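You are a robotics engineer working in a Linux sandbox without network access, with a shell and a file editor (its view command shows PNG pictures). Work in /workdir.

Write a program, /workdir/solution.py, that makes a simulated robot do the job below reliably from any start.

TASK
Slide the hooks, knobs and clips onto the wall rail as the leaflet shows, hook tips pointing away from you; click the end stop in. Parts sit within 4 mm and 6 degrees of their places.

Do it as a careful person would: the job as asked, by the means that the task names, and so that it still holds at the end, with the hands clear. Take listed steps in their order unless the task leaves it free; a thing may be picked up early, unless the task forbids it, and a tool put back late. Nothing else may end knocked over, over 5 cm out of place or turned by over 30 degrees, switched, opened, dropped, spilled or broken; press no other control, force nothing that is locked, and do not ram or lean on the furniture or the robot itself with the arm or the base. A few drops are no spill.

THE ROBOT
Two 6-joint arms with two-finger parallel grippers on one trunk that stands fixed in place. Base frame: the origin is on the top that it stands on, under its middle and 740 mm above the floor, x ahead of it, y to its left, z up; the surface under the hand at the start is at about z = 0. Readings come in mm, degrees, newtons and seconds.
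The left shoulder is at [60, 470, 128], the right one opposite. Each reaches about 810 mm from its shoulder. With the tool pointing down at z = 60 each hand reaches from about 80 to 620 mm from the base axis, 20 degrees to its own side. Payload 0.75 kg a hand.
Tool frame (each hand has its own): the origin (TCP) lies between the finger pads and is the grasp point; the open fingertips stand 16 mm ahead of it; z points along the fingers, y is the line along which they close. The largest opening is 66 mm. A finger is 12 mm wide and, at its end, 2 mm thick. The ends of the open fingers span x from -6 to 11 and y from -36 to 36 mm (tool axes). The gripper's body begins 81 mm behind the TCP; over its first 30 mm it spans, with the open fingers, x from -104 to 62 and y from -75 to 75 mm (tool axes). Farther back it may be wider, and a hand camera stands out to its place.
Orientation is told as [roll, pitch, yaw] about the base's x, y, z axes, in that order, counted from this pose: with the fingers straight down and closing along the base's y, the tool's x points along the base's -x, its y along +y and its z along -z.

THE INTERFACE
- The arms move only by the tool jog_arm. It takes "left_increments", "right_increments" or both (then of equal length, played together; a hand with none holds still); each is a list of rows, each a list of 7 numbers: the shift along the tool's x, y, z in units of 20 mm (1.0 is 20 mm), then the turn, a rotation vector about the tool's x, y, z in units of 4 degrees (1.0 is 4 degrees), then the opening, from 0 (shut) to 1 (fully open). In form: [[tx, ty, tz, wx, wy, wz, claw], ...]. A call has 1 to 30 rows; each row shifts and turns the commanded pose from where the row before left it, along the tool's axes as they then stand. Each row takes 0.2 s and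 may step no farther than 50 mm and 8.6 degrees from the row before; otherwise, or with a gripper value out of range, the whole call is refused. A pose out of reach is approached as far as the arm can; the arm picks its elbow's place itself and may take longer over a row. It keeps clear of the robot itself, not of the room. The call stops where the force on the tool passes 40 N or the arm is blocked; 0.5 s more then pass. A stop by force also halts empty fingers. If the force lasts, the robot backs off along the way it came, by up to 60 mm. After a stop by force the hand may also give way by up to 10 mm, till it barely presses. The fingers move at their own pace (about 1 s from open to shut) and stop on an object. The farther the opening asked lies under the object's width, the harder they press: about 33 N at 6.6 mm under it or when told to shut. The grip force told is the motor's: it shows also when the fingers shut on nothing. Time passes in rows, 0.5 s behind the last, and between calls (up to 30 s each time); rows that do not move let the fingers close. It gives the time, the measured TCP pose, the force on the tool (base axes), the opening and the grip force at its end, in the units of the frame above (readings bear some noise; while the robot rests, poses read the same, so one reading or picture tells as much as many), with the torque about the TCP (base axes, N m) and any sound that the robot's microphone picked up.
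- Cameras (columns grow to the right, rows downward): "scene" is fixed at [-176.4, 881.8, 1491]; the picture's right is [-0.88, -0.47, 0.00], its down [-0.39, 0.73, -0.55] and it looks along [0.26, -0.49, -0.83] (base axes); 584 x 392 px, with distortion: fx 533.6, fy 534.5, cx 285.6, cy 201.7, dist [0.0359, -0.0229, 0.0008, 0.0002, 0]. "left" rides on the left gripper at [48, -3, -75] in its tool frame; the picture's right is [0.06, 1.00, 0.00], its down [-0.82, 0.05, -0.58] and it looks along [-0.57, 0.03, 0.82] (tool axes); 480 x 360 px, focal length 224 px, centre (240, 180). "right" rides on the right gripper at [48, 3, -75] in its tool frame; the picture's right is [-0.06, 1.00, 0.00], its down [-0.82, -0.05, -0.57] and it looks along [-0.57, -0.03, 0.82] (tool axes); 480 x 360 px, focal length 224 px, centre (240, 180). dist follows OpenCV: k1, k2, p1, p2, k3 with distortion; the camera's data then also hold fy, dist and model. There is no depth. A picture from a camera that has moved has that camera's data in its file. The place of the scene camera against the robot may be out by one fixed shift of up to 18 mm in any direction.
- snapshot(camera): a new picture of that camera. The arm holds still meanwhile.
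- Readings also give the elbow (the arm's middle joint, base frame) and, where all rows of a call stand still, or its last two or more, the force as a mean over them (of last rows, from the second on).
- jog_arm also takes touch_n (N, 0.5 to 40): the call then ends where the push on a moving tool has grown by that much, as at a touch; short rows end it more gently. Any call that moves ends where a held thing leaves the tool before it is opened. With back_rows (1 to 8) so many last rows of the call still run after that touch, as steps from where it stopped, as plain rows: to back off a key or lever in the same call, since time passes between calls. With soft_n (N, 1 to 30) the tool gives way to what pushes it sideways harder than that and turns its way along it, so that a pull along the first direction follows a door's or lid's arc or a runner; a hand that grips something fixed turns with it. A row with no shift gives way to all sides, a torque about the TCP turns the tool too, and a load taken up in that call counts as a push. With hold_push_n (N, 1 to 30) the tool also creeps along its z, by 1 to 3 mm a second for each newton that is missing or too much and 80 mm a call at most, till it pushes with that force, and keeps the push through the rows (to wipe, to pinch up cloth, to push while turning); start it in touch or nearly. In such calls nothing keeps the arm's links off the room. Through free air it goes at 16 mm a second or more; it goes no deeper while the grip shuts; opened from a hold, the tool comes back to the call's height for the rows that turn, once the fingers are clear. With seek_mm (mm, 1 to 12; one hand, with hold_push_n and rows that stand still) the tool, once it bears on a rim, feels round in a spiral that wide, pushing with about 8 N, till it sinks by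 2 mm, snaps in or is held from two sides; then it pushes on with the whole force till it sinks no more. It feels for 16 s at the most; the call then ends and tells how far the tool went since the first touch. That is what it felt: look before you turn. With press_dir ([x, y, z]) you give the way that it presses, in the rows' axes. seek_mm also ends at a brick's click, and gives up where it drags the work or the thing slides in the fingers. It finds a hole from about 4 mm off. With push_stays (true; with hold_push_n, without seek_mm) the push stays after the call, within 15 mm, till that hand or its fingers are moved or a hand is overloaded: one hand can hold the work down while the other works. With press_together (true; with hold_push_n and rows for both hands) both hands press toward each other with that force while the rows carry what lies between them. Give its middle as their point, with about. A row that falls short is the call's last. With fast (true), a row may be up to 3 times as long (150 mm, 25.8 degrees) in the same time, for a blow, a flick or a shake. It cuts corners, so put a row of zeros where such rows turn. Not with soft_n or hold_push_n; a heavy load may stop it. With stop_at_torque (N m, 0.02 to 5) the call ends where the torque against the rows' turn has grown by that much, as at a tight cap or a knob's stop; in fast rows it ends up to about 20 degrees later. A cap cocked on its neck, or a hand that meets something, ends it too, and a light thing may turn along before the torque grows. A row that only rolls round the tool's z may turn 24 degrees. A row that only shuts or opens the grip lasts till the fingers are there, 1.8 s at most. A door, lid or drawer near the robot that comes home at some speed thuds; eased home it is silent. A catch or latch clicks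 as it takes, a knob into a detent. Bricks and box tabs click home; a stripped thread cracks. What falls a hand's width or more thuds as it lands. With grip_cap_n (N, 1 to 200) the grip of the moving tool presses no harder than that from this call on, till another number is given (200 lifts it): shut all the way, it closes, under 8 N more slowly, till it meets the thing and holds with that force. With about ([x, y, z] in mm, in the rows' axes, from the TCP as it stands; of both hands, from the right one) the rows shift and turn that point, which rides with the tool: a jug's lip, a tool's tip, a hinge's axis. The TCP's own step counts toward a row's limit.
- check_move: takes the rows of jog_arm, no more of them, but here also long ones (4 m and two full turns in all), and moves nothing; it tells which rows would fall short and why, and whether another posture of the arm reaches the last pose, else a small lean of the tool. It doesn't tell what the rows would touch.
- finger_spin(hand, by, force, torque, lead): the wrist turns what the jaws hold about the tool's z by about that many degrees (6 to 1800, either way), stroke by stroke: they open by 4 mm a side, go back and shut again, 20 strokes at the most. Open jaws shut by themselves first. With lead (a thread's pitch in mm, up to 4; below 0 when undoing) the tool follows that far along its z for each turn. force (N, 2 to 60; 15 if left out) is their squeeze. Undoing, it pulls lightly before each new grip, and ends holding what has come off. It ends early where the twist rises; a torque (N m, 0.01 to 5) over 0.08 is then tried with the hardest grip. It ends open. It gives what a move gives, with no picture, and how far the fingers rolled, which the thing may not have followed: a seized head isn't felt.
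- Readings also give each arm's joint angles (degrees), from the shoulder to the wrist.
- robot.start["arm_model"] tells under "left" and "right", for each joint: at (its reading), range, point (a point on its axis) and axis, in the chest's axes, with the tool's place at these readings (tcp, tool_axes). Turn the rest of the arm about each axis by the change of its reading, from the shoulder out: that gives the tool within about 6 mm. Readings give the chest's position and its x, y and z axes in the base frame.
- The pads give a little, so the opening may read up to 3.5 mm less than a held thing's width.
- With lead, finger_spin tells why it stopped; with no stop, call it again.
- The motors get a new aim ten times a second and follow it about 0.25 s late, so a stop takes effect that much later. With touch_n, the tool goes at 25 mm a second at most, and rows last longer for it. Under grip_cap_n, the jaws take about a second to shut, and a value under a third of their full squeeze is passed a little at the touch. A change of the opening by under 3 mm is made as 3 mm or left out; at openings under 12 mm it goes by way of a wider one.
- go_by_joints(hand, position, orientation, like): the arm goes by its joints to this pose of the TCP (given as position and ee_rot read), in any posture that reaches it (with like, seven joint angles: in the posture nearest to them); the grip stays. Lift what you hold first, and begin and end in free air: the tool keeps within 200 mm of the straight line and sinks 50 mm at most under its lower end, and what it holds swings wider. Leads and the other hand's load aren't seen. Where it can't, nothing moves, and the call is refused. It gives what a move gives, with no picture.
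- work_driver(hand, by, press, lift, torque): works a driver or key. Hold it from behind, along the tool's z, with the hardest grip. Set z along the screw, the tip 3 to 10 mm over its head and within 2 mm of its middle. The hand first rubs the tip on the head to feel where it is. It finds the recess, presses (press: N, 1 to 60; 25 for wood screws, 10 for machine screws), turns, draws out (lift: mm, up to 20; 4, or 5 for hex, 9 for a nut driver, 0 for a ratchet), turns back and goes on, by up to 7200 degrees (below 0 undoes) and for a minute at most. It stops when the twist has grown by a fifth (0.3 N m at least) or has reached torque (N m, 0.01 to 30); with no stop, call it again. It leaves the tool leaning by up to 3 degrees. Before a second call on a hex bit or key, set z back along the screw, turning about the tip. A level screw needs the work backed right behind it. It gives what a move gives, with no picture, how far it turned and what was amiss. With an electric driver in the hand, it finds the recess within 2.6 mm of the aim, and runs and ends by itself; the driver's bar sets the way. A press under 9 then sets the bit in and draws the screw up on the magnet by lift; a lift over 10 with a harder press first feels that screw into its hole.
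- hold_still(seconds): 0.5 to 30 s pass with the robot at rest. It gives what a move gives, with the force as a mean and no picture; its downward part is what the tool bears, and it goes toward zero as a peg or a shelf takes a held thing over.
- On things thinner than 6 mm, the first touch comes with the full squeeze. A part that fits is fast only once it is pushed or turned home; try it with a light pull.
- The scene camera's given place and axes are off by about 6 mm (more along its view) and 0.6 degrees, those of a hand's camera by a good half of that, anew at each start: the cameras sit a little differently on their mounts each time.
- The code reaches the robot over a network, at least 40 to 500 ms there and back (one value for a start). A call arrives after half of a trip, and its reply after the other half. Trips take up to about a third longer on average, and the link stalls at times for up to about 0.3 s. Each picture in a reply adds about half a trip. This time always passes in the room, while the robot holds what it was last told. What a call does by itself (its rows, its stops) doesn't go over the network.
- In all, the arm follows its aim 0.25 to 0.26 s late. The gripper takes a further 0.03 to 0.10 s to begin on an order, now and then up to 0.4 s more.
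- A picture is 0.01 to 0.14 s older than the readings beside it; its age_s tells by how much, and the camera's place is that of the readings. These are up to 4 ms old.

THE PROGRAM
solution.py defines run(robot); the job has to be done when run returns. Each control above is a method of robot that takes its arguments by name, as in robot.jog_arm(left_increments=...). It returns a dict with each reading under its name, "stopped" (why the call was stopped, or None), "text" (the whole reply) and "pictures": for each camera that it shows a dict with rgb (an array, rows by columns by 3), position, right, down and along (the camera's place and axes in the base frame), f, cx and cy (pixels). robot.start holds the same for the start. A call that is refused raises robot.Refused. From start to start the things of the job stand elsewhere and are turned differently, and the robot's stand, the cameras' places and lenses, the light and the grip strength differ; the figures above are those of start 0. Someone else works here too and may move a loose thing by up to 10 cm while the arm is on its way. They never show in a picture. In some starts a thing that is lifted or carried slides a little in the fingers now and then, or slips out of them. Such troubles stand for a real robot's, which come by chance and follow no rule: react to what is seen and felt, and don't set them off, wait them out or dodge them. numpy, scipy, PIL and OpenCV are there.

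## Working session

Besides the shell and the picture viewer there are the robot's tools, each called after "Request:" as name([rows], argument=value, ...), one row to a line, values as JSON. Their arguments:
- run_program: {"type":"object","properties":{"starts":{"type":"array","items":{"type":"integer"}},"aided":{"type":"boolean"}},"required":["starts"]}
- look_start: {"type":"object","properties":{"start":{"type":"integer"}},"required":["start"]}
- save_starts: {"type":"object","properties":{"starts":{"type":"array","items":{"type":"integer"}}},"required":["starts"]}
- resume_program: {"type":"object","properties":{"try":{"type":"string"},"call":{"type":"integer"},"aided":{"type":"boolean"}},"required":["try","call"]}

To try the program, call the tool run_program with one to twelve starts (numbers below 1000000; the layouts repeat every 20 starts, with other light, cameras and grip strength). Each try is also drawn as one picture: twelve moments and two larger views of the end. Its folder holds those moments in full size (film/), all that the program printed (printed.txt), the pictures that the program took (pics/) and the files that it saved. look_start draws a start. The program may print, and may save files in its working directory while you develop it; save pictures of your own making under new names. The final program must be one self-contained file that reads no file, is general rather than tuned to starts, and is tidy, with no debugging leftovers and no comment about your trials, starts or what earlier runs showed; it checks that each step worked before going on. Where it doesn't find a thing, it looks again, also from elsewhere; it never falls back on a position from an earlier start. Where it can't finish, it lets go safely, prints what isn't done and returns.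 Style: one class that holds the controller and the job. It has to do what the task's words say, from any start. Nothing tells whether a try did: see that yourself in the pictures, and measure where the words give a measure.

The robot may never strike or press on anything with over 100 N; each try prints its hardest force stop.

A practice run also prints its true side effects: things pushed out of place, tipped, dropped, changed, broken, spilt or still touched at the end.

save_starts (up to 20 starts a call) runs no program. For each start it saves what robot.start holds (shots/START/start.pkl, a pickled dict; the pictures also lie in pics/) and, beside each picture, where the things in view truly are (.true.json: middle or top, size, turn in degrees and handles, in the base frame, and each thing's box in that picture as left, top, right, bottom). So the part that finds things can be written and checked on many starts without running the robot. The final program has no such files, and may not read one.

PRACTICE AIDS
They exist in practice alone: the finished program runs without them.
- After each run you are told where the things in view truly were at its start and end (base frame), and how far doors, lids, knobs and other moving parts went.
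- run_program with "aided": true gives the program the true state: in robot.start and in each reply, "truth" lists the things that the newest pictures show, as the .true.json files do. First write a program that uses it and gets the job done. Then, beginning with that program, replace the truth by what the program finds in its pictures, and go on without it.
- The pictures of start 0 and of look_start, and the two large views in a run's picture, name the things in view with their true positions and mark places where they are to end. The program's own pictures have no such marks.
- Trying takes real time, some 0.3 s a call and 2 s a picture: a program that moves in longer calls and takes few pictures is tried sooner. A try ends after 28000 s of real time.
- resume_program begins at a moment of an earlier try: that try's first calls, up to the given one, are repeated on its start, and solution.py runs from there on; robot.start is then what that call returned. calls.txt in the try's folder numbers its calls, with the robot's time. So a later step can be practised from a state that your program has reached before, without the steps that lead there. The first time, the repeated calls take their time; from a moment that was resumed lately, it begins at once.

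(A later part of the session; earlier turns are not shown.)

```bash
cd /workdir && cat dev/dbg.py dev/mk.sh dev/t1.py; ls runs/010_start0; grep -v "joints allow" runs/010_start0/printed.txt | head -150
```

```text
# ---------------- development wrapper ----------------
import os, pickle, time
np.set_printoptions(precision=1, suppress=True, linewidth=220)
class Dbg(RailJob):
    n = 0; calls = 0; depth = 0; V = True
    def log(s, *a): print(f"[{s.calls:4d} {s.reading['clock']:6.1f}]" + '  ' * s.depth, *a)
    def send(s, arm, rows, **k):
        s.calls += (len(rows) + 29) // 30
        try: super().send(arm, rows, **k)
        finally:
            ex = [l for l in s.reading['text'].split('\n') if not l.startswith(('clock', 'left_', 'right_', 'chest'))]
            if ex: s.log('TEXT', ex)
    def take_picture(s, arm):
        s.calls += 1; s.n += 1
        return super().take_picture(arm)
    def move(s, arm, goal, *a, **k):
        super().move(arm, goal, *a, **k)
        if s.V: s.log('move', arm.name, transform(goal, FINGERTIP), 'err', -s.tip_error(arm, goal), to_step(inv(goal) @ s.hand(arm))[3:], 'F', s.reading[arm.name + '_force'], 'lag', arm.lag)
    def nudge(s, arm, goal, *a, **k):
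        super().nudge(arm, goal, *a, **k)
        if s.V: s.log(' nudge', transform(goal, FINGERTIP), 'err', -s.tip_error(arm, goal), to_step(inv(goal) @ s.hand(arm))[3:], 'F', s.reading[arm.name + '_force'])
    def save(s, view):
        im = cv2.resize(view.rgb[:, :, ::-1].astype(np.uint8), None, fx=2, fy=2, interpolation=cv2.INTER_CUBIC)
        for t in [s.jig, s.rail, view.fingers] + [p for p in s.parts if p.holder in (None, view.arm)]:
            sh = t.shown
            for pts, nn, i, o in s.visible_outline(view, t):
                for p in project(view, pts): cv2.circle(im, tuple(int(v) for v in np.round(p * 2 + .5)), 1, (0, 255, 0) if t.match > .5 else (255, 0, 255), -1)
            t.shown = sh
        cv2.imwrite(f'v{s.n:03d}.jpg', im[::-1, ::-1], [1, 85])
    def look(s, arm):
        before = list(s.parts); h0 = s.hand(arm); t0 = time.process_time()
        v = super().look(arm); dt = time.process_time() - t0; s.save(v)
        s.log(f'LOOK {s.n} {arm.name} {dt:.2f}s shift', to_step(inv(h0) @ s.hand(arm)), f'jig {s.jig.match:.2f} rail {s.rail.match:.2f}/{s.rail.hits}', to_step(s.rail.pose)[[0, 1, 5]], f'fing {v.fingers.match:.2f}',
              *[f'| {p.kind} {p.match:.2f}/{p.shown:.2f} {to_step(s.place_of(p))[[0,1,5]]}' for p in s.parts if p.match and not p.holder and s.V and norm((p.pose - s.hand(arm))[:2, 3]) < 60])
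        if arm.held: s.log(f'     held {arm.held.kind} {arm.held.match:.2f} rail-rel', s.on_rail(arm.held), 'tips in part', transform(inv(arm.held.pose), FINGERTIP), 'op', s.reading[arm.name + '_opening'])
        for p in before:
            if not s.knows(p): s.log('     LOST', p.kind, to_step(p.pose), f'{p.match:.2f}/{p.shown:.2f}')
        for p in s.parts:
            if not any(p is b for b in before): s.log('     NEW', p.kind, to_step(p.pose), f'{p.match:.2f}/{p.shown:.2f}')
        return v
    def register(s, arm, f):
        r = super().register(arm, f); s.log('register', arm.name, r, f'jig {s.jig.match:.2f}', to_step(s.jig_in_base()), s.state[arm.offsets], s.state[arm.mount]); return r
def _wrap(name):
    def f(s, *a, **k):
        s.log(name.upper(), *[getattr(x, 'name', getattr(x, 'kind', x if isinstance(x, (str, int, float)) else '')) for x in a]); s.depth += 1
        try: return getattr(super(Dbg, s), name)(*a, **k)
        finally: s.depth -= 1
    setattr(Dbg, name, f)
for _n in 'advance pick carry set_down thread land slide release survey park let_go click_stop press_stop inspect'.split():
    if hasattr(RailJob, _n): _wrap(_n)
def run(robot):
    Dbg(robot).run()
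#!/bin/bash
cd /workdir; cat dev/job.py dev/dbg.py "$@" > solution.py; python -c "import ast;ast.parse(open('solution.py').read())"
def run(robot):
    j=Dbg(robot); j.find_jig()
    for k in ORDER[:2]: j.persist(j.advance,k)
calls.txt
film
film.png
pics
printed.txt
solution.py
v003.jpg
v004.jpg
v005.jpg
v006.jpg
v007.jpg
v009.jpg
v010.jpg
v011.jpg
v012.jpg
v013.jpg
v014.jpg
v015.jpg
v016.jpg
v017.jpg
v018.jpg
v019.jpg
v020.jpg
v021.jpg
v022.jpg
v023.jpg
v024.jpg
v025.jpg
v026.jpg
v027.jpg
v028.jpg
v029.jpg
v030.jpg
v031.jpg
v032.jpg
v033.jpg
v034.jpg
v035.jpg
v036.jpg
v037.jpg
v038.jpg
v039.jpg
v040.jpg
v041.jpg
v042.jpg
v043.jpg
v044.jpg
v045.jpg
v046.jpg
v047.jpg
v048.jpg
v049.jpg
v050.jpg
v051.jpg
v052.jpg
v053.jpg
v054.jpg
v055.jpg
v056.jpg
v057.jpg
v058.jpg
v059.jpg
v060.jpg
v061.jpg
v062.jpg
v063.jpg
v064.jpg
v065.jpg
v066.jpg
v067.jpg
v068.jpg
v069.jpg
[   1    3.4] move left [340. 330. 219.] err [ 0. -1. -1.] [-0.2 -0.1 -0. ] F [3.0, -0.7, 1.6] lag [-0.2 -0.2  0.1  0.  -0.  -0.2]
[   2    7.5] move right [ 340. -330.  219.] err [-0.7 -0.8  0.9] [ 0.2 -0.7  0.2] F [3.0, 1.0, 0.9] lag [ 0.4  0.5 -0.4 -0.5  0.3  0.2]
[   3    9.8] move right [370. -90. 139.] err [-2.9 -1.9 -5.1] [-0.1  0.7 -0.5] F [-2.9, -2.8, -1.2] lag [ 0.2  0.7 -1.6 -0.2  0.8  0.5]
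[   4    9.8] register right False jig 0.43 [ 0.  0. 21.  0.  0.  0.] [0. 0. 0. 0. 0. 0.] [0. 0. 0. 0. 0. 0.]
[   5   11.9] move right [ 370. -190.  169.] err [3.  1.6 1.8] [ 0.  -0.1  0.3] F [2.4, 2.8, 1.3] lag [ 0.3  0.1 -0.5 -0.2  0.3  0.3]
[   6   11.9] register right True jig 0.60 [375.3 -87.   21.   -0.   -0.    0. ] [-0.5 -0.2 -0.2  3.5 -0.6  0.8] [ 5.  -0.4  8.3 -0.1  0.1 -0.3]
[   6   11.9] SURVEY right
[   7   14.0]   move right [  0.  40. 115.] err [-0.1 -1.7  0.9] [ 0.   0.6 -0.3] F [-2.4, -3.8, -1.5] lag [ 0.2  0.1 -0.2  0.2 -0.4  0.4]
[   8   14.0]   LOOK 3 right 0.07s shift [-0.7 -1.5  0.9 -0.  -0.   0. ] jig 0.46 rail 0.99/166 [-0.4 -0.1 -0. ] fing 0.99
[   9   15.8]   move right [ 60. -60. 115.] err [ 3.5  2.3 -3.9] [-0.  -0.4  0.1] F [5.2, 3.4, 1.0] lag [ 0.4 -0.7  0.3 -0.2  0.1  0.7]
[  10   15.8]   LOOK 4 right 0.16s shift [ 1.  -0.5  0.2 -0.   0.  -0. ] jig 0.59 rail 0.86/86 [-0.7  0.1 -0.1] fing 0.91 | hook 0.94/0.71 [ 10.  -75.9   0.6]
[  10   15.8]        NEW hook [ 10.  -75.9  -0.   -0.    0.    0.6] 0.94/0.71
[  11   17.7]   move right [  60. -170.  115.] err [-0.5  2.3  1.9] [ 0.  -0.7  0.1] F [4.2, 1.6, -0.3] lag [ 0.4 -0.6  0.4 -0.8  0.2  0.7]
[  12   17.7]   LOOK 5 right 0.37s shift [ 0.6  0.7  0.2  0.1  0.1 -0.1] jig 0.63 rail 0.80/61 [-0.7  0.2 -0.1] fing 0.97 | hook 0.88/1.00 [   9.6 -150.7   -0.3]
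[  12   17.7]        NEW hook [   9.6 -150.7   -0.     0.     0.    -0.3] 0.88/1.00
[  12   17.7]        NEW knob [ -85.7 -151.     0.     0.    -0.    -1. ] 0.75/1.00
[  12   17.7]        NEW stop [ 100.1 -112.3    0.    -0.    -0.     0.7] 0.96/1.00
[  13   19.8]   move right [ -60. -170.  115.] err [-3.1 -4.   2.3] [ 0.4 -0.2 -0.1] F [1.7, 1.5, -0.3] lag [ 0.6  0.7 -0.6 -0.8  0.2  0.9]
[  14   19.8]   LOOK 6 right 0.14s shift [-0.5  1.4  1.2  0.1  0.1 -0. ] jig 0.68 rail 0.80/61 [-0.2  0.2 -0. ] fing 0.89 | knob 0.96/1.00 [ -85.4 -150.2    0.1]
[  14   19.8]        NEW hook [-85.3 -75.2  -0.    0.   -0.   -1. ] 0.94/1.00
[  15   21.6]   move right [-60. -60. 115.] err [-1.8 -1.8 -4. ] [ 0.2  0.9 -0.1] F [-1.9, -2.2, -1.2] lag [ 0.2  0.7 -1.2  0.1  0.4  0.3]
[  16   21.6]   LOOK 7 right 0.11s shift [-0.6  0.1 -0.3  0.  -0.  -0. ] jig 0.58 rail 0.85/97 [0.3 0.6 0.1] fing 1.00 | hook 0.88/1.00 [-85.5 -75.5  -0.1]
[  16   21.6] PARK right
[  17   24.0]   move right [ -37.1 -282.3  168.6] err [4.9 1.7 3. ] [ 0.3 -1.1 -0.1] F [0.9, 0.5, -1.1] lag [ 0.9  0.2 -0.2 -0.9  0.5  1.2]
[  18   25.9] move left [  0. 240. 130.] err [-0.2  0.9 -1.5] [-0.3 -0.4  0.1] F [-2.4, 2.5, -0.6] lag [-0.1 -0.5  0.2  0.1 -0.4 -0.1]
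[  19   25.9] register left True jig 0.57 [377.6 -90.3  21.4  -0.   -0.    0.1] [-1.1 -0.1  0.1  0.6  0.4  0.9] [-1.9  2.2 -0.  -0.1 -0.   0.1]
[  19   25.9] SURVEY left
[  20   27.3]   move left [-60. 220. 115.] err [ 2.3  0.3 -1.8] [ 0.3 -0.3 -0.3] F [2.2, -2.7, -0.4] lag [-0.1 -0.8  0.3  0.5 -0.3 -0.4]
[  21   27.3]   LOOK 9 left 0.10s shift [ 0.9  2.  -0.1  0.1 -0.   0.2] jig 0.56 rail 0.93/101 [0.4 0.4 0. ] fing 1.00
[  21   27.3]        NEW clip [-65.2 416.5  -0.    0.   -0.    0.3] 0.98/1.00
[  22   29.1]   move left [ 60. 220. 115.] err [-2.4 -0.5  3.7] [0.1 0.3 0.2] F [-3.3, 3.6, -0.8] lag [-0.2 -0.2 -0.   0.4 -0.3 -0.3]
[  23   29.1]   LOOK 10 left 0.12s shift [ 2.5 -0.8 -0.3  0.1  0.2  0. ] jig 0.52 rail 0.94/118 [-0.2  0.3  0.1] fing 0.90
[  23   29.1]        NEW clip [ 80.2 416.1  -0.    0.   -0.   -0.2] 0.91/1.00
[  24   31.1]   move left [ 60. 380. 115.] err [ 2.9 -1.4 -0.7] [-0.1 -0.  -0.1] F [2.9, -2.4, 1.3] lag [-0.2 -0.9  0.8  0.3 -0.6 -0.4]
[  25   31.1]   LOOK 11 left 0.14s shift [-0.3 -0.8 -0.2  0.1  0.1 -0. ] jig 0.76 rail 0.78/32 [-0.2  0.   0.1] fing 0.86 | clip 0.99/1.00 [ 80.1 415.8   0. ]
[  25   31.1]        NEW hook [ 79.8 491.3  -0.   -0.    0.    0.2] 0.99/1.00
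[  26   33.0]   move left [-60. 380. 115.] err [-1.4 -0.2 -0.6] [0.4 0.2 0. ] F [2.7, -1.9, 0.2] lag [-0.4 -0.5  0.2  0.4  0.  -0.5]
[  27   33.0]   LOOK 12 left 0.14s shift [ 0.2  1.5 -0.2  0.1 -0.1 -0.1] jig 0.72 rail 0.97/32 [ 0.1 -0.   0. ] fing 0.94 | clip 0.99/1.00 [-65.4 415.5   0.2]
[  27   33.0]        NEW knob [-65.8 491.   -0.    0.   -0.    0.7] 0.96/1.00
[  27   33.0] ADVANCE clip
[  27   33.0]   PICK left clip 
[  28   34.7]     move left [-65.4 415.5  81. ] err [ 0.2 -2.   2.7] [0.1 0.3 0.1] F [2.4, -1.0, 0.1] lag [-0.6 -0.3  0.6  0.1 -0.2 -0.6]
[  29   34.7]     LOOK 13 left 0.15s shift [ 0.5  0.5 -0.1  0.1  0.2 -0.1] jig 1.00 rail 0.00/0 [ 0.1 -0.   0. ] fing 0.95 | clip 0.97/1.00 [-65.4 415.4  -0.1]
[  30   36.2]     move left [-65.4 415.4  60. ] err [-0.7  1.5 -1.8] [-0.2  0.1 -0. ] F [-0.5, -0.6, 0.9] lag [-0.2 -0.3  0.2 -0.1  0.1 -0.1]
[  31   36.2]     LOOK 14 left 0.11s shift [ 0.6  0.4  0.7 -0.   0.1  0. ] jig 1.00 rail 0.00/0 [ 0.1 -0.   0. ] fing 1.00 | clip 0.94/1.00 [-65.3 415.5  -0.3]
[  32   37.8]     move left [-65.3 415.4  25.1] err [-0.6  2.3 -0.3] [-0.1 -0.1 -0.2] F [0.6, 0.2, 1.5] lag [ 0.1 -0.1 -0.1 -0.1  0.1 -0. ]
[  33   38.6]      nudge [-65.3 415.4  25.1] err [ 1.1  0.6 -0.9] [-0.1 -0.2  0.2] F [-2.1, 0.6, -0.5]
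[  34   38.6]     LOOK 15 left 0.11s shift [ 0.7  0.9  0.3  0.  -0.   0. ] jig 1.00 rail 0.00/0 [ 0.1 -0.   0. ] fing 0.89 | clip 0.90/1.00 [-65.2 415.6  -0.1]
[  35   40.1]     move left [-65.3 415.6  10.1] err [-0.6  0.5  0.6] [-0.1 -0.   0.1] F [0.3, -0.4, 1.3] lag [ 0.3 -0.2 -0.  -0.  -0.1  0.3]
[  36   40.1]     LOOK 16 left 0.11s shift [0.9 0.7 0.4 0.1 0.1 0. ] jig 1.00 rail 0.00/0 [ 0.1 -0.   0. ] fing 0.85 | clip 0.89/1.00 [-65.1 415.6  -0.1]
[  37   41.3]      nudge [-65.2 415.6   5.1] err [ 0.1  0.  -0.3] [-0.   0.3 -0.2] F [0.4, -0.3, 1.2]
[  39   42.6]     LOOK 17 left 0.11s shift [ 0.9  0.7 -0.2  0.1  0.1  0. ] jig 1.00 rail 0.00/0 [ 0.1 -0.   0. ] fing 0.00
[  39   42.6]          held clip 0.73 rail-rel [-66.  415.6  -0.    0.2   0.    0.4] tips in part [-0.1 -0.4  4.6] op 29.0
[  39   42.6]   CARRY left 
[  40   44.1]     move left [-66.1 415.1  24.6] err [ 0.5 -1.  -0.3] [ 0.2 -0.   0. ] F [-0.1, 1.2, -2.1] lag [ 0.2 -0.3 -0.1 -0.   0.3  0.2]
[  41   44.1]     LOOK 18 left 0.11s shift [ 1.   0.9 -0.3  0.   0.   0. ] jig 1.00 rail 0.00/0 [ 0.1 -0.   0. ] fing 0.00
[  41   44.1]          held clip 0.75 rail-rel [-66.3 413.6  20.   -0.3  -0.2   0.3] tips in part [-0.1 -0.4  4.6] op 29.0
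[  42   48.7]     move left [-100.1  104.6   24.6] err [ 0.1  3.8 -2.4] [ 0.2 -1.  -0.2] F [-1.3, 3.9, -0.6] lag [ 0.1 -0.4 -0.4  0.5 -0.1 -0.2]
[  43   48.7]     LOOK 19 left 0.09s shift [ 2.3  2.5  0.4 -0.1  0.   0.1] jig 1.00 rail 1.00/42 [ 0.7 -0.  -0. ] fing 0.00
[  43   48.7]          held clip 0.66 rail-rel [-103.1  106.7   17.1    1.4   -0.1    0.2] tips in part [-0.1 -0.5  4.6] op 29.0
[  43   48.7]   SET_DOWN left 
[  44   49.9]      nudge [-100.1  104.5   12.6] err [-0.2 -1.  -0.9] [ 0.6 -0.2  0.4] F [0.5, -0.8, 1.1]
[  45   50.7]      nudge [-100.1  104.5    7.6] err [ 0.5  0.7 -1.9] [ 0.7 -0.9  0.8] F [-0.5, 1.5, 2.1]
[  46   51.6]      nudge [-100.1  104.5    2.6] err [ 0.5 -1.2  2.7] [0.  0.  0.2] F [0.8, 0.4, 6.3]
[  46   51.6]     RELEASE left
[  49   55.4]     move left [-98.6 101.3  76. ] err [-0.7 -2.3 -4.2] [-0.4 -0.3  0.1] F [-0.6, 0.3, -1.0] lag [-0.1 -1.6  0.3  0.6 -0.1 -0. ]
[  50   55.4]   LOOK 20 left 0.12s shift [ 1.   1.1 -1.2  0.4  0.1 -0. ] jig 0.69 rail 0.93/99 [ 1.1  0.1 -0.1] fing 1.00 | clip 0.93/1.00 [-99.2 100.6  -0.3]
[  50   55.4] ADVANCE clip
[  50   55.4]   PICK right clip 
[  50   55.4]     PARK left
[  51   58.8]       move left [-34.5 462.6 169.2] err [-1.5 -1.6  7.8] [1.2 0.8 0. ] F [0.7, 0.3, -1.5] lag [-0.2 -0.3  0.5  0.3 -0.2 -0.1]
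[  52   61.9]     move right [-99.2 103.1  81. ] err [-7.5 -3.8 -3.4] [0.5 1.3 0.1] F [-2.1, -4.0, -0.6] lag [-0.1  0.8 -1.6  0.4  0.5 -0.3]
[  53   61.9]     LOOK 21 right 0.11s shift [-0.6  1.7 -0.2 -0.  -0.1  0. ] jig 0.62 rail 0.90/115 [ 0.7  0.2 -0.2] fing 0.97 | clip 0.91/1.00 [-99.2 100.5  -0.1]
[  54   63.3]     move right [-99.2 102.9  60. ] err [1.9 1.8 1.7] [-0.1  0.1  0.2] F [-0.5, 0.3, 1.3] lag [-0.   0.2 -0.3  0.3 -0.4 -0.3]
[  55   63.3]     LOOK 22 right 0.11s shift [0.2 0.1 0.5 0.  0.  0. ] jig 0.65 rail 0.92/118 [ 0.4  0.3 -0.2] fing 0.97 | clip 0.88/1.00 [-99.5 100.2  -0.1]
[  56   65.1]     move right [-99.4 102.7  25. ] err [0.9 1.2 0.5] [ 0.3 -0.3 -0.1] F [0.1, 0.3, 2.1] lag [-0.   0.3 -0.4  0.4  0.1 -0.3]
[  57   65.1]     LOOK 23 right 0.10s shift [0.4 0.4 0.6 0.1 0.  0.1] jig 0.60 rail 0.86/83 [ 0.2  0.3 -0.1] fing 0.95 | clip 0.95/1.00 [-99.6 100.2  -0.2]
[  58   66.5]     move right [-99.6 102.7  10.1] err [-0.8 -0.2 -1.2] [ 0.1 -0.2 -0. ] F [0.9, 1.0, 1.4] lag [-0.1  0.5 -1.   0.4  0.7 -0.4]
[  59   66.5]     LOOK 24 right 0.12s shift [ 0.5 -0.1  0.3  0.   0.1  0.1] jig 0.59 rail 0.83/59 [ 0.2  0.3 -0.1] fing 0.85 | clip 0.96/1.00 [-99.7 100.1  -0.3]
[  60   67.7]      nudge [-99.7 102.6   5.1] err [ 0.3  0.1 -1.3] [-0.1  0.3 -0. ] F [-1.1, -4.2, -0.1]
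[  61   68.5]      nudge [-99.7 102.6   5.1] err [-0.1  0.6 -1.3] [-0.3  0.2 -0. ] F [1.9, 3.2, -0.7]
[  62   69.6]      nudge [-99.7 102.6   5.1] err [ 0.5 -0.3 -1.3] [-0.4  0.2  0.1] F [1.1, 4.0, 0.6]
[  63   70.5]      nudge [-99.7 102.6   5.1] err [-1.7 -1.1 -2.2] [-0.5  0.6 -0.1] F [-0.2, -1.1, -0.8]
[  64   71.5]      nudge [-99.7 102.6   5.1] err [1.  2.5 3.2] [-0.   0.  -0.3] F [0.2, -0.4, -1.3]
[  65   72.5]      nudge [-99.7 102.6   5.1] err [ 0.4 -1.6 -0.9] [-0.1  0.2 -0.2] F [1.7, 5.5, 0.0]
[  67   73.8]     LOOK 25 right 0.09s shift [0.1 0.1 0.1 0.  0.  0.1] jig 0.70 rail 0.72/26 [ 0.3  0.4 -0.1] fing 0.00
[  67   73.8]          held clip 0.78 rail-rel [-99.9  99.8   0.2   0.4   0.1  -0.2] tips in part [0.1 0.3 3.4] op 29.3
[  67   73.8]   THREAD right
[  67   73.8]     CARRY right 
[  68   75.3]       move right [-99.4 100.7  23.4] err [ 0.3 -0.4 -1.4] [0.  0.  0.3] F [0.1, -1.7, -1.9] lag [ 0.  -0.5 -0.2  0.3  0.  -0.1]
[  69   75.3]       LOOK 26 right 0.10s shift [-0.  -0.2 -0.6  0.2  0.2 -0.1] jig 0.69 rail 0.88/56 [ 0.2  0.4 -0.1] fing 0.00
[  69   75.3]            held clip 0.80 rail-rel [-99.3  99.2  19.1  -0.2  -0.2  -0.4] tips in part [-0.   0.3  3.4] op 29.3
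[  70   77.8]       move right [ 0.3 24.8 23.4] err [0.  2.7 5.7] [-0.  -0.8 -0.1] F [-1.6, -3.0, -0.1] lag [ 0.  -0.2  0.2 -0.3 -0.2  0.2]
[  71   78.7]        nudge [ 0.3 24.8 23.4] err [-0.   0.  -0.5] [-0.6 -0.3 -0.1] F [0.2, 0.2, 1.0]
[  72   78.7]       LOOK 27 right 0.09s shift [ 0.  -0.9  1.4  0.1  0.1  0.1] jig 0.47 rail 0.91/68 [-0.2  1.8 -0. ] fing 0.00
[  72   78.7]            held clip 0.80 rail-rel [ 1.3 23.  18.1  0.2  0.4  0.2] tips in part [-0.   0.3  3.4] op 29.3
[  72   78.7]     LAND right 25.0 
[  73   79.8]       move right [-0.2 27.  18.4] err [ 1.1 -0.5 -1.3] [0.1 0.3 0.3] F [0.9, -1.0, 0.8] lag [ 0.1 -0.5  0.4 -0.1 -0.3  0.1]
[  74   79.8]       LOOK 28 right 0.10s shift [0.6 0.1 1.5 0.1 0.1 0.1] jig 0.48 rail 0.92/85 [-0.1  1.9 -0. ] fing 0.00
[  74   79.8]            held clip 0.78 rail-rel [ 1.1 23.9 12.1 -0.3 -0.2 -0.4] tips in part [-0.1  0.3  3.4] op 29.3
[  75   81.0]        nudge [-0.2 27.2 10.4] err [ 0.3  0.5 -0.1] [ 0.6  0.2 -0.2] F [0.6, 0.8, 1.8]
[  76   81.0]       LOOK 29 right 0.10s shift [ 0.2  0.   0.2  0.1  0.1 -0.1] jig 0.52 rail 0.92/83 [0.  1.9 0. ] fing 0.00
[  76   81.0]            held clip 0.80 rail-rel [ 0.3 25.3  6.7 -0.3 -0.8  0.1] tips in part [-0.2  0.3  3.4] op 29.3
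[  77   82.2]      nudge [-0.1 27.2  4.4] err [-0.1  1.6  3.4] [ 0.2 -0.2  0.3] F [-2.4, -2.5, 2.2]
[  78   83.8]     move right [-0.1 39.2  4.4] err [ 0.  -1.4  3.5] [ 0.1 -0.  -0.1] F [-3.0, -4.9, 1.5] lag [ 0.  -0.4  0.3  0.   0.1 -0.2]
[  79   83.8]     LOOK 30 right 0.10s shift [-0.   0.3  0.1  0.1  0.1  0. ] jig 0.48 rail 0.87/95 [0.  1.8 0. ] fing 0.00
[  79   83.8]          held clip 0.78 rail-rel [-0.2 35.6  4.5 -0.1 -0.2  0.1] tips in part [-0.1  0.4  3.3] op 29.3
[  80   85.8]     move right [-0.1 55.1  4.3] err [-0.2 -2.5  3.5] [ 0.1 -0.  -0.2] F [-2.8, -5.1, 2.3] lag [ 0.  -0.4  0.3  0.   0.1 -0.2]
[  81   85.8]     LOOK 31 right 0.10s shift [-0.9 -0.1  0.3  0.1  0.1 -0.1] jig 0.51 rail 0.93/112 [-0.1  1.6  0. ] fing 0.00
[  81   85.8]          held clip 0.79 rail-rel [ 0.1 51.6  4.4 -0.1 -0.3  0.2] tips in part [-0.2  0.4  3.4] op 29.3
[  81   85.8]   SLIDE right 311.0
[  82   89.3]     move right [ -0.3 113.    4.4] err [ 0.7 -2.4  3.5] [-0.   0.  -0.6] F [-3.7, -4.9, 1.4] lag [ 0.  -0.4  0.3  0.   0.1 -0.2]
[  83   89.3]     LOOK 32 right 0.11s shift [ 1.7  0.6 -0.2 -0.2 -0.1  0.1] jig 0.48 rail 0.97/83 [-0.1  1.6 -0. ] fing 0.00
[  83   89.3]          held clip 0.67 rail-rel [ -0.1 106.7   4.5  -0.    0.1   0.6] tips in part [-0.1  0.5  3.3] op 29.3
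[  84   91.6]     move right [ -0.1 126.1   4.3] err [ 0.3 -1.9  3.5] [ 0.4 -0.  -0.3] F [-3.6, -6.4, 2.0] lag [ 0.  -0.4  0.3  0.   0.1 -0.2]
[  85   91.6]     LOOK 33 right 0.11s shift [ 0.2  0.5 -0.1  0.   0.1  0. ] jig 0.50 rail 0.99/85 [-0.1  1.5 -0. ] fing 0.00
[  85   91.6]          held clip 0.63 rail-rel [ -0.1 121.9   4.5  -0.1  -0.5   0.2] tips in part [-0.1  0.5  3.3] op 29.3
[  85   91.6]     RELEASE right
[  88   95.8]     move right [ -1.7 121.8  76. ] err [-0.8 -2.2 -7.7] [-0.2  0.7 -0.2] F [-2.9, -5.2, -1.9] lag [-0.  -0.1 -1.7  0.3  1.1  0.1]
[  89   95.8]     LOOK 34 right 0.12s shift [ 0.6  0.2 -1.1  0.1  0.1  0.2] jig 0.57 rail 0.99/105 [-0.6  1.4 -0.1] fing 1.00 | clip 0.81/1.00 [ -0.9 122.9   0.4]
[  89   95.8] ADVANCE clip
[  89   95.8]   PICK left clip 
[  89   95.8]     PARK right
[  90   99.2]       move right [ -38.9 -278.5  168.3] err [1.  3.6 9. ] [ 0.7 -1.2  0.2] F [3.2, 1.1, 0.4] lag [ 0.1  0.3 -0.4 -0.6  0.4  0.1]
[  91  102.2]     move left [ -0.9 122.9  85.1] err [ 2.   3.8 -5.1] [-0.4 -0.8  0.1] F [-2.5, 4.4, -1.8] lag [ 0.1 -0.7  0.2  0.5 -0.3  0.4]
[  92  102.2]     LOOK 35 left 0.12s shift [ 2.8  0.3  0.7 -0.2 -0.1  0.1] jig 0.48 rail 0.86/121 [-1.   1.2 -0.2] fing 1.00 | clip 0.78/1.00 [ -1.2 123.    0.4]
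[  93  103.6]     move left [ -1.2 123.   64.1] err [-0.1 -2.2 -3.4] [-0.3 -0.4 -0.2] F [3.9, -4.1, 0.9] lag [-0.  -1.8  1.5  0.5 -1.  -0. ]
[  94  103.6]     LOOK 36 left 0.11s shift [1.1 0.8 0.1 0.  0.1 0.1] jig 0.48 rail 0.98/124 [-1.1  1.  -0.2] fing 0.99 | clip 0.59/1.00 [ -1.1 122.9   0.3]
[  95  105.2]     move left [ -1.1 122.9  29.1] err [-1.5  1.6 -5.3] [-0.2 -0.1 -0.2] F [1.7, -2.8, 1.1] lag [-0.  -1.6  0.3  0.4 -0.1 -0.3]
[  96  106.1]      nudge [ -1.1 122.9  29.1] err [-0.2 -0.2  0.1] [ 0.   0.2 -0.2] F [-2.2, 3.4, -0.6]
[  97  106.1]     LOOK 37 left 0.12s shift [ 0.8  0.9  0.4 -0.  -0.   0. ] jig 0.43 rail 0.98/128 [-1.2  0.8 -0.2] fing 0.89 | clip 0.77/1.00 [ -1.  122.7   0.1]
[  98  107.6]     move left [ -1.  122.7  14.2] err [ 2.  -1.2  7.8] [ 0.3  0.4 -0. ] F [0.9, -0.8, 0.8] lag [ 0.  -1.2  0.9  0.4 -0.6 -0.2]
[  99  108.4]      nudge [ -1.  122.7  14.2] err [-0.1  0.7  0.1] [ 0.  -0.1  0.2] F [0.1, -1.2, 1.8]
[ 100  108.4]     LOOK 38 left 0.10s shift [ 0.7  0.8  0.6 -0.1 -0.1  0. ] jig 0.40 rail 0.97/128 [-1.   0.7 -0.2] fing 0.85 | clip 0.70/1.00 [ -0.9 122.6   0. ]
[ 101  109.8]      nudge [ -0.8 122.6   9.3] err [-0.4  1.2 -1.8] [-0.3 -0.4  0.4] F [-0.4, 1.4, 0.3]
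[ 102  110.6]      nudge [ -0.8 122.6   9.3] err [ 1.7 -0.3  0.4] [ 0.2 -0.1  0.4] F [-2.6, 4.7, -0.8]
[ 103  111.6]      nudge [ -0.8 122.6   9.3] err [-0.2 -0.1 -3.3] [ 0.  -0.3  0.4] F [0.7, 0.7, 0.8]
[ 104  112.5]      nudge [ -0.8 122.6   9.3] err [-1.3  0.5 -4.3] [-0.1 -0.6  0.4] F [1.0, -1.1, -0.6]
[ 105  113.4]      nudge [ -0.8 122.6   9.3] err [-1.   0.8 -2.7] [-0.1 -0.6  0.4] F [2.1, -2.8, -1.1]
[ 106  114.3]      nudge [ -0.8 122.6   9.3] err [ 1.3 -1.4  2.4] [ 0.4 -0.   0.3] F [-0.2, 0.5, -2.6]
[ 107  115.1]      nudge [ -0.8 122.6   9.3] err [0.9 1.  1.5] [ 0.1 -0.1  0.3] F [3.3, -4.9, -0.9]
[ 108  116.0]      nudge [ -0.8 122.6   9.3] err [ 1.  -2.8  5.9] [0.6 0.3 0.5] F [-2.5, 4.2, -0.6]
[ 110  117.3]     LOOK 39 left 0.09s shift [1.  0.4 0.2 0.1 0.  0. ] jig 0.41 rail 0.96/132 [-1.   0.6 -0.2] fing 0.00
[ 110  117.3]          held clip 0.53 rail-rel [  0.  122.1   4.3   0.    0.3   0.1] tips in part [ 0.1 -4.4 10.8] op 28.7
[ 110  117.3]   SLIDE left 311.0
[ 111  119.9]     move left [ -0.4 178.3  11.8] err [-0.2  0.3  3.3] [ 0.1  0.5 -0.2] F [5.7, -5.2, 3.0] lag [-0.  -1.3  1.2  0.8 -0.3  0.1]
[ 112  119.9]     LOOK 40 left 0.10s shift [ 0.5  0.5 -0.5  0.3 -0.   0. ] jig 0.40 rail 0.95/111 [-1.   0.3 -0.1] fing 0.00
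[ 112  119.9]          held clip 0.56 rail-rel [ -0.4 182.3   4.6  -0.3  -0.6   0.1] tips in part [-0.1 -4.6 11. ] op 28.7
[ 113  122.5]     move left [ -0.4 238.   12. ] err [-0.4 -0.1  3.5] [ 0.3  0.5 -0.2] F [5.7, -4.6, 3.5] lag [-0.  -1.3  1.2  0.8 -0.3  0.1]
[ 114  122.5]     LOOK 41 left 0.11s shift [ 0.2  0.5 -0.3  0.2  0.1  0.1] jig 0.50 rail 0.91/86 [-0.9 -0.  -0.1] fing 0.00
```

```bash
cd /workdir && sed -n 420,914p dev/job.py
```

```text
                    thing.hits += (found & (abs(offsets) < 1.3)).sum()
                    tried += len(points)
                thing.match = thing.hits / max(tried, 1)
            change = np.linalg.solve(information, pull)
            moved += change
            self.state = self.state + change[:count]
            for thing, columns in zip(things, own):
                thing.pose = thing.pose @ from_step(change[columns])
        spread = inv(information)
        if calibrate:
            self.spread = spread[:count, :count]
        for thing, columns in zip(things, own):
            thing.spread = spread[columns, columns]

    def look(self, arm):
        """Takes a picture, follows the known things in it, forgets those that are gone and finds new ones."""
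        view = self.take_picture(arm)
        nearby = [part for part in self.parts if part.holder in (None, arm)
                  and norm(self.to_camera(view, part)[:3, 3]) < 400]
        self.draw_cover(view, nearby)
        for part in self.parts:
            part.shown = part.match = 0
        for part in nearby:
            self.visible_outline(view, part)
        nearby = [part for part in nearby if part.shown > .3 or part.holder]
        for part in nearby:
            part.spread = part.spread + np.diag(np.square(
                (.3, 2, 2, 3, .5, .5) if part.holder else (1, 1, .05, .05, .05, 1)))
        self.rail.spread = self.rail.spread + np.diag(np.square((.7, .3, 0, 0, 0, .2)))
        self.fit(view, [self.jig, self.rail] + nearby + ([] if arm.held else [view.fingers]))
        for part in nearby:
            if part.match < .55 and part.shown > .45 and not part.holder and not self.is_threaded(part):
                self.forget(part)
        self.discover(view)
        return view

    def forget(self, part):
        self.parts = [other for other in self.parts if other is not part]

    def knows(self, part):
        return any(other is part for other in self.parts)

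    def ground_point(self, view, pixel, height):
        camera = self.hand(view.arm) @ self.camera_mount(view.arm)
        ray = camera[:3, :3] @ np.r_[(pixel - view.centre) / view.focal, 1]
        return camera[:3, 3] + ray * (height - camera[2, 3]) / min(ray[2], -1e-3)

    def discover(self, view):
        """Fits a part to each patch of a part's colour on the board that no known thing explains."""
        eye = (self.hand(view.arm) @ self.camera_mount(view.arm))[:3, 3]
        self.draw_cover(view, [part for part in self.parts if part.holder in (None, view.arm)])
        for kind in LENGTH:
            patches = (view.masks[OUTLINES[kind][0][1]] * np.isinf(view.cover)).astype(np.uint8)
            patches = cv2.morphologyEx(patches, cv2.MORPH_OPEN, np.ones((3, 3), np.uint8))
            _, _, stats, middles = cv2.connectedComponentsWithStats(patches)
            for area, middle in zip(stats[1:, cv2.CC_STAT_AREA], middles[1:]):
                spot = self.ground_point(view, middle, 18)
                distance = norm(spot - eye)
                if distance > 380 or not 350 < area * (distance / view.focal) ** 2 < 9000 \
                        or (spot[:2] < BOARD_LOW - 10).any() or (spot[:2] > BOARD_HIGH + 10).any():
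                    continue
                part = self.best_pose(view, kind, spot, distance)
                if part:
                    self.parts.append(part)

    def best_pose(self, view, kind, spot, distance):
        trials = []
        for turn in (0, 35, -35, 70, -70) + ((105, -105, 140, -140, 180) if kind == "hook" else ()):
            part = new_thing(kind, pose((*spot[:2], 0), (0, 0, turn)), (8, 8, .3, .3, .3, 20))
            if abs(spot[0]) < 25 and 0 < spot[1] < TRACK_END:
                part.pose[2, 3] = PLATE_TOP
            part.depth = distance
            self.fit(view, [part], calibrate=False, rounds=8)
            trials.append(part)
            if part.match > .85:
                break
        part = max(trials, key=lambda trial: trial.match)
        apart = all(norm((self.place_of(other) - part.pose)[:2, 3]) > 25 for other in self.parts)
        if part.match > .7 and part.shown > .6 and apart:
            part.spread = part.spread + np.diag(np.square((2, 2, 0, 0, 0, 3)))
            return part
        return None

    def rail_guesses(self, view):
        """Poses of the jig in the base frame at which a plan of the rail's open end suits the picture."""
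        cell, (rows, columns) = 2.5, np.mgrid[:320, :320]
        to_camera = inv(forward(view.arm, view.arm.joints + self.state[view.arm.offsets])[0] @ self.camera_mount(view.arm))
        ground = np.c_[cell * columns.ravel(), cell * rows.ravel() - 450, np.full(rows.size, BOARD_THICKNESS + 6)]
        points = transform(to_camera, ground)
        pixels = project(view, np.c_[points[:, :2], np.maximum(points[:, 2], 1)]).reshape(320, 320, 2).astype(np.float32)
        white, wood = [cv2.remap(view.masks[name], pixels, None, cv2.INTER_LINEAR) for name in ("white", "wood")]
        guesses = []
        for turn in range(-45, 46, 5):
            x, y, _ = transform(pose(turn=(0, 0, -turn)), np.dstack(
                [*np.mgrid[-60:61, -60:61][::-1] * cell, np.zeros((121, 121))])).transpose(2, 0, 1)
            strip = (abs(x) < 17) & (y > 0) & (y < 140)
            around = (abs(x) < 45) & (y > -45) & (y < 140) & ~strip
            score = cv2.filter2D(white, -1, strip / strip.sum() - around / around.sum()) \
                + cv2.filter2D(wood, -1, around / around.sum() - strip / strip.sum())
            _, best, _, (column, row) = cv2.minMaxLoc(score)
            guesses.append((best, pose((cell * column, cell * row - 450, BOARD_THICKNESS), (0, 0, turn))))
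        return [guess for score, guess in sorted(guesses, key=lambda pair: -pair[0])[:3] if score > 1]

    def register(self, arm, find_jig):
        """An arm's first sight of the jig, tried from several guesses. Tells whether one of them fits."""
        view = self.take_picture(arm)
        self.draw_cover(view, [])
        before = (self.first_jig, self.state, self.spread)
        if find_jig:
            guesses = [(jig, 0, 0) for jig in self.rail_guesses(view)]
        else:
            guesses = [(self.first_jig, forearm, wrist) for wrist in (0, -6, 6) for forearm in (0, -3, 3)]
        for self.first_jig, forearm, wrist in guesses:
            self.state = self.state.copy()
            self.state[arm.offsets] += (0, 0, 0, forearm, 0, wrist)
            rail = new_thing("rail", self.rail.pose, (.5, .5, .01, .01, .01, .1))
            self.fit(view, [self.jig, rail, view.fingers], rounds=12)
            if rail.match > .7 and rail.hits > 80 and self.jig.match > .45 and view.fingers.match > .6:
                return True
            self.first_jig, self.state, self.spread = before
        return False

    # ---- Moving ---------------------------------------------------------------------------------

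    def send(self, arm, rows, **options):
        for first in range(0, len(rows), 30):
            self.reading = self.robot.jog_arm(**{arm.name + "_increments": rows[first:first + 30]}, **options)
            arm.joints = inverse(arm, self.read_pose(arm.name), arm.joints)[0]
            if self.reading["stopped"] or "out of reach" in self.reading["text"]:
                arm.command, arm.aim, arm.way = self.read_pose(arm.name), arm.joints, np.zeros(6)
                raise RuntimeError(f"the {arm.name} arm was stopped: {self.reading['stopped'] or 'out of reach'}")

    def follow(self, arm, path, touching=False):
        """Leads the joints through these postures, aiming ahead of each joint by what friction holds back."""
        rows, previous = [], arm.joints
        for joints in path:
            arm.way = np.where(abs(joints - previous) > .02, np.sign(joints - previous), arm.way)
            previous, arm.aim = joints, joints + arm.lag + FRICTION * arm.way
            target = forward(arm, arm.aim)[0]
            whole = to_step(inv(arm.command) @ target)
            for remaining in range(int(max(norm(whole[:3]) / 45, norm(whole[3:]) / 8)) + 1, 0, -1):
                step = to_step(inv(arm.command) @ target) / remaining
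                arm.command = arm.command @ from_step(step)
                rows.append([*(step / (20, 20, 20, 4, 4, 4)).tolist(), arm.opening / FULL_OPENING])
        self.send(arm, rows)
        if touching:
            arm.strained = 2
        else:
            arm.lag = arm.aim - arm.joints - FRICTION * arm.way

    def move(self, arm, goal, pace=35, touching=False):
        """Takes the tool to the goal in a straight line, at this many mm a row."""
        end = self.posture(arm, goal)
        if end is None:
            raise RuntimeError(f"a place is out of the {arm.name} arm's reach")
        first, last = forward(arm, arm.joints)[0], forward(arm, end)[0]
        count = int(max(norm((last - first)[:3, 3]) / pace, abs(end - arm.joints).max() / 7)) + 1
        path = []
        for share in np.arange(1, count + 1) / count:
            joints = arm.joints + share * (end - arm.joints)
            frame = forward(arm, joints)[0]
            frame[:3, 3] = (first + share * (last - first))[:3, 3]
            path.append(inverse(arm, frame, joints)[0])
        self.follow(arm, path, touching)

    def tip_error(self, arm, goal):
        return transform(goal, FINGERTIP) - transform(self.hand(arm), FINGERTIP)

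    def nudge(self, arm, goal, touching=False):
        """A small correction. The wrist moves in jerks, so the big joints make up for it where they can."""
        end = self.posture(arm, goal)
        if end is None:
            raise RuntimeError(f"a place is out of the {arm.name} arm's reach")
        change = end - arm.joints
        frame, columns = forward(arm, arm.joints)
        slopes = columns[:3] + np.cross(columns[3:].T, transform(frame, FINGERTIP)).T
        wanted = slopes @ change
        change[3:] *= abs(change[3:]) > .7
        change[:3] = np.linalg.solve(slopes[:, :3], wanted - slopes[:, 3:] @ change[3:])
        least = np.where(change * arm.way < 0, (.5, 1.5, .8, 0, 0, 0), .25)
        change *= abs(change) * norm(slopes, axis=0) >= np.r_[least[:3], 0, 0, 0]
        self.follow(arm, [arm.joints + change], touching)

    def settle(self, arm, goal, within):
        """Corrects the hand till the fingertips are within these distances (x, y, z) of the goal."""
        for _ in range(8):
            if (abs(self.tip_error(arm, goal)) < within).all() and norm(to_step(inv(goal) @ self.hand(arm))[3:]) < 1.5:
                break
            self.nudge(arm, goal)

    def relax(self, arm):
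        """Aims at where the arm is, so that it presses on nothing."""
        arm.way = np.zeros(6)
        self.follow(arm, [arm.joints], touching=True)

    def set_opening(self, arm, opening):
        arm.opening = opening
        self.send(arm, [[0.] * 6 + [opening / FULL_OPENING]])

    def tip_height(self, arm):
        return transform(self.hand(arm), FINGERTIP)[2]

    def rise(self, arm, height=CLEAR_HEIGHT):
        if self.tip_height(arm) < height - 8:
            self.move(arm, pose((0, 0, height - self.tip_height(arm))) @ self.hand(arm), pace=15)

    def travel(self, arm, goal):
        """Moves above everything on the board, once the other arm has made room."""
        other = self.left if arm is self.right else self.right
        if norm((self.hand(other) - goal)[:2, 3]) < 330:
            self.park(other)
        self.rise(arm)
        self.move(arm, goal)

    def park(self, arm):
        self.rise(arm)
        side = 1 if arm is self.left else -1
        self.move(arm, inv(self.jig_in_base()) @ hand_over((340, side * 370, 190)))

    # ---- Handling -------------------------------------------------------------------------------

    def is_threaded(self, part):
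        """Whether the part has the rail's track in its slot."""
        x, y, z = self.on_rail(part)[:3]
        return part.kind != "stop" and abs(x) < 5 and abs(z - PLATE_TOP) < 3.5 \
            and TRACK_START + 8 < y + LENGTH[part.kind] / 2 < TRACK_END + 8

    def choose_grip(self, arm, part, places):
        """A tool pose in the part's axes that the arm reaches at the part and with it at all these places."""
        for flip in (0, 180):
            for tilt in TILTS[arm.name]:
                grip = pose(turn=(0, 0, flip)) @ hand_over((0, tilt / 4, GRIP_HEIGHT), tilt)
                if all(self.posture(arm, pose((0, 0, lift)) @ place @ grip) is not None
                       for place in [part.pose] + places for lift in (0, CLEAR_HEIGHT)):
                    return grip
        return None

    def pick(self, arm, part, grip):
        """Comes down on the part, looking on the way, and grips it across its base."""
        arm.opening = min(WIDTH[part.kind] + 26, FULL_OPENING)
        self.travel(arm, pose((0, 0, CLEAR_HEIGHT)) @ part.pose @ grip)
        for height, within in ((CLEAR_HEIGHT, None), (55, (3, 3, 6)), (20, (2, 2, 4)), (5, (1.2, 2, 2))):
            if within:
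                goal = pose((0, 0, height)) @ part.pose @ grip
                self.move(arm, goal, pace=12)
                self.settle(arm, goal, within)
            self.look(arm)
            if not self.knows(part) or part.match < .5:
                raise RuntimeError(f"the {part.kind} isn't where it was")
        self.settle(arm, part.pose @ grip, (1.5, 2.5, 1.2))
        part.pose, part.holder, arm.held = inv(self.hand(arm)) @ part.pose, arm, part
        self.set_opening(arm, 0)
        self.check_hold(arm)

    def check_hold(self, arm):
        """Makes sure by feel and by sight that the part is in the fingers, and updates how it sits."""
        part = arm.held
        if abs(self.reading[arm.name + "_opening"] + 1 - WIDTH[part.kind]) > 3:
            raise RuntimeError(f"the {part.kind} isn't gripped across its base")
        self.look(arm)
        if part.match < .5:
            part.spread = np.diag(np.square((1., 6, 6, 12, 2, 2)))
            self.look(arm)
        if part.match < .5:
            raise RuntimeError(f"the {part.kind} isn't seen in the fingers")

    def release(self, arm):
        part = arm.held
        self.relax(arm)
        place = self.place_of(part)
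        part.pose = level(place, PLATE_TOP if abs(place[0, 3]) < 20 and 0 < place[1, 3] < TRACK_END else 0)
        part.holder, arm.held, part.spread = None, None, np.diag(np.square((2, 2, .3, .3, .3, 2)))
        self.set_opening(arm, min(WIDTH[part.kind] + 26, FULL_OPENING))

    def holding(self, arm, place):
        """The tool pose that puts the held part at this place."""
        return place @ inv(arm.held.pose)

    def low_route(self, part, goal):
        """The corners of the shortest way on which a low hand clears everything; None if there is none."""
        hand = np.array([42, LENGTH[part.kind] / 2 + 12])
        middles, halves = [(0, 220)], [(50, 135 + LENGTH[part.kind] / 2)]
        for other in self.parts:
            if other is not part:
                middles.append(other.pose[:2, 3])
                halves.append(hand + abs(other.pose[:2, :2]) @ (WIDTH[other.kind] / 2 + 3, LENGTH[other.kind] / 2))
        middles, halves = np.array(middles), np.array(halves)
        corners = np.vstack([middles + (halves + 2) * (x, y) for x in (-1, 1) for y in (-1, 1)])
        corners = corners[((corners > BOARD_LOW + 20) & (corners < BOARD_HIGH - 20)).all(1)]
        nodes = np.vstack([self.place_of(part)[:2, 3], goal[:2, 3], corners])
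        lines = nodes[:, None, None] + np.linspace(0, 1, 60)[:, None] * (nodes[None] - nodes[:, None])[:, :, None]
        blocked = (abs(lines[..., None, :] - middles) < halves).all(-1).any((2, 3))
        _, before = dijkstra(np.where(blocked, 0, norm(nodes[None] - nodes[:, None], axis=2) + 20), indices=1,
                             return_predecessors=True)
        route, node = [], before[0]
        while node > 1:
            route.append(nodes[node])
            node = before[node]
        return route if node == 1 else None

    def carry(self, arm, place):
        """Lifts the held part and brings it over this place, low where the way is free."""
        part = arm.held
        start = self.place_of(part)
        route = self.low_route(part, place)
        stops = [pose((*corner, 0), (0, 0, heading(place))) for corner in route or []]
        if route is None or any(self.posture(arm, self.holding(arm, level(stop, CARRY_HEIGHT))) is None for stop in stops):
            stops = [level(start, CLEAR_HEIGHT - 8), level(place, CLEAR_HEIGHT - 8)]
        else:
            stops = [level(stop, CARRY_HEIGHT) for stop in [start] + stops]
        other = self.left if arm is self.right else self.right
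        if norm((self.hand(other) - place)[:2, 3]) < 330:
            self.park(other)
        for stop in stops + [level(place, CARRY_HEIGHT)]:
            goal = self.holding(arm, stop)
            self.move(arm, goal, pace=18)
            self.settle(arm, goal, (4, 4, 4))
            self.check_hold(arm)

    def set_down(self, arm, place):
        for height in (8, 3):
            self.settle(arm, self.holding(arm, pose((0, 0, height)) @ place), (4, 4, 2))
        self.nudge(arm, self.holding(arm, pose((0, 0, -2)) @ place), touching=True)
        self.release(arm)
        self.rise(arm)

    def relay_spot(self, part):
        """A free place beside the rail that both arms reach well."""
        base = self.jig_in_base()
        spots = [np.array([x, y]) for x in (-115, -100, -85, 85, 100) for y in range(-60, 260, 15)]
        spots = [spot for spot in spots if all((abs(other.pose[:2, 3] - spot) > 70).any()
                                               for other in self.parts if other is not part)]
        return pose((*min(spots, key=lambda spot: abs(spot[0] + 90) + max(
            norm(transform(base, (*spot, 0)) - arm.points[1]) - reach
            for arm, reach in ((self.left, 0), (self.right, 30)))), 0))

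    def rail_place(self, y, height=0):
        return self.rail.pose @ pose((0, y, PLATE_TOP + height))

    def land(self, arm, y, within):
        """Lines the held part up over the rail's landing by sight and lowers it there."""
        goal = self.holding(arm, self.rail_place(y, 11))
        self.move(arm, goal, pace=6)
        self.settle(arm, goal, (2, 2, 3))
        for _ in range(4):
            self.check_hold(arm)
            goal = self.holding(arm, self.rail_place(y, 3))
            if (abs(self.tip_error(arm, goal)) < np.multiply(within, 1.3)).all():
                break
            self.settle(arm, goal, within)
        else:
            raise RuntimeError(f"the {arm.held.kind} can't be lined up with the rail")

    def push_along(self, arm, y, pace):
        """Slides the held part along the rail, bearing down a little so that the loose rail stays put."""
        self.move(arm, self.holding(arm, self.rail_place(y, -3)), pace, touching=True)
        self.check_hold(arm)
        return self.on_rail(arm.held)[1]

    def thread(self, arm):
        """Sets the held part on the landing and slides it onto the track."""
        part = arm.held
        touch = TRACK_START - LENGTH[part.kind] / 2
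        self.carry(arm, self.rail_place(touch - 5))
        for _ in range(4):
            self.land(arm, touch - 4, (.8, 1.5, 1.5))
            self.nudge(arm, self.holding(arm, self.rail_place(touch - 4, -3)), touching=True)
            if self.push_along(arm, touch + 8, 3) > touch + 2 and self.push_along(arm, touch + 24, 4) > touch + 14:
                return
            self.push_along(arm, touch - 8, 4)
        raise RuntimeError(f"the {part.kind} doesn't go onto the track")

    def slide(self, arm, home):
        """Slides the held part toward its home as far as the arm reaches, and lets go."""
        y, end = self.on_rail(arm.held)[1], home
        while end > y and self.posture(arm, self.holding(arm, self.rail_place(end + 8, CLEAR_HEIGHT))) is None:
            end -= 5
        while y < end - (1 if end == home else 6):
            aim = min(y + 60, end - 10) if end - y > 20 else end + 3
            before, y = y, self.push_along(arm, aim, 8 if end - y > 20 else 3)
            if y < before + .5:
                break
        self.release(arm)
        self.rise(arm)
        self.look(arm)

    # ---- The job --------------------------------------------------------------------------------

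    def find_jig(self):
        """Registers the right arm on the rail's open end, then the left arm on the rest of the rail."""
        for arm, side in ((self.left, 1), (self.right, -1)):
            self.move(arm, inv(self.jig_in_base()) @ hand_over((340, side * 330, 240)))
        for x, y, z in ((370, -90, 160), (370, -190, 190), (340, -30, 190), (290, -140, 230), (440, -140, 190)):
            self.move(self.right, inv(self.jig_in_base()) @ hand_over((x, y, z), 5))
            if self.register(self.right, True):
                break
        else:
            raise RuntimeError("the rail isn't found")
        self.survey(self.right)
        for x, y, z in ((0, 240, 130), (-30, 290, 160), (20, 200, 170), (-60, 200, 120)):
            self.travel(self.left, hand_over((x, y, z)))
            if self.register(self.left, False):
                break
        else:
            raise RuntimeError("the left hand doesn't see the rail")
        self.survey(self.left)

    def survey(self, arm, shift=(0, 0), height=115):
        """Looks over the arm's end of the board from a few places."""
        spots = {"right": ((0, 40), (60, -60), (60, -170), (-60, -170), (-60, -60)),
                 "left": ((-60, 220), (60, 220), (60, 380), (-60, 380))}[arm.name]
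        for spot in spots:
            for tilt in TILTS[arm.name]:
                goal = hand_over((*np.add(spot, shift), height), tilt)
                if self.posture(arm, goal) is not None:
                    arm.opening = FULL_OPENING
                    self.travel(arm, goal)
                    self.look(arm)
                    break

    def loose(self, kind):
        return [part for part in self.parts if part.kind == kind and not any(part is done for done in self.mounted)]

    def fetch(self, kind, landing):
        """Gets a part of this kind into the right hand, or one step nearer to it. Tells whether it holds one."""
        for shift, height in (((0, 0), 115), ((25, 50), 150), ((-25, -40), 180)):
            for arm in (self.right, self.left):
                if not self.loose(kind):
                    self.survey(arm, shift, height)
        options = []
        for part in self.loose(kind):
            for arm, place in ((self.right, landing), (self.left, self.relay_spot(part))):
                grip = self.choose_grip(arm, part, [place])
                if grip is not None:
                    cost = norm((part.pose - landing)[:2, 3]) + 1000 * (self.low_route(part, place) is None)
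                    options.append((cost, arm, part, grip, place))
                    break
        if not options:
            raise RuntimeError(f"no {kind} is found within reach")
        _, arm, part, grip, place = min(options, key=lambda option: option[0])
        self.pick(arm, part, grip)
        if arm is self.left:
            self.carry(arm, place)
            self.set_down(arm, place)
            self.look(arm)
        return arm is self.right

    def advance(self, kind):
        """One step toward having the next part at its place on the rail. Tells whether it is there."""
        home = TRACK_END - sum(LENGTH[part.kind] for part in self.mounted) - LENGTH[kind] / 2
        threaded = [part for part in self.loose(kind) if self.is_threaded(part)]
        if not threaded:
            if self.fetch(kind, self.rail_place(HOLE_Y)):
                self.thread(self.right)
                self.slide(self.right, home)
            return False
        part = threaded[0]
        if abs(self.on_rail(part)[1] - home) < 1.5:
            self.mounted.append(part)
            return True
        for arm, place in ((self.left, self.rail_place(home + 8)), (self.right, part.pose @ pose((0, 20, 0)))):
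            grip = self.choose_grip(arm, part, [place])
            if grip is not None:
                self.pick(arm, part, grip)
                self.slide(arm, home)
                return False
        raise RuntimeError(f"the {kind} on the rail is out of reach")

    def let_go(self):
        """Puts down what the hands hold and lifts them clear."""
        for arm in (self.left, self.right):
            if arm.held:
                self.release(arm)
            if self.tip_height(arm) < CLEAR_HEIGHT - 8:
                self.rise(arm)
                self.look(arm)

    def persist(self, step, *arguments):
        for _ in range(12):
            try:
                if step(*arguments):
                    return
            except RuntimeError as trouble:
                print("Trying again:", trouble)
                self.let_go()
        raise RuntimeError("it went wrong too often")

    def run(self):
        self.find_jig()
        for kind in ORDER:
            self.persist(self.advance, kind)


def run(robot):
    RailJob(robot).run()
```

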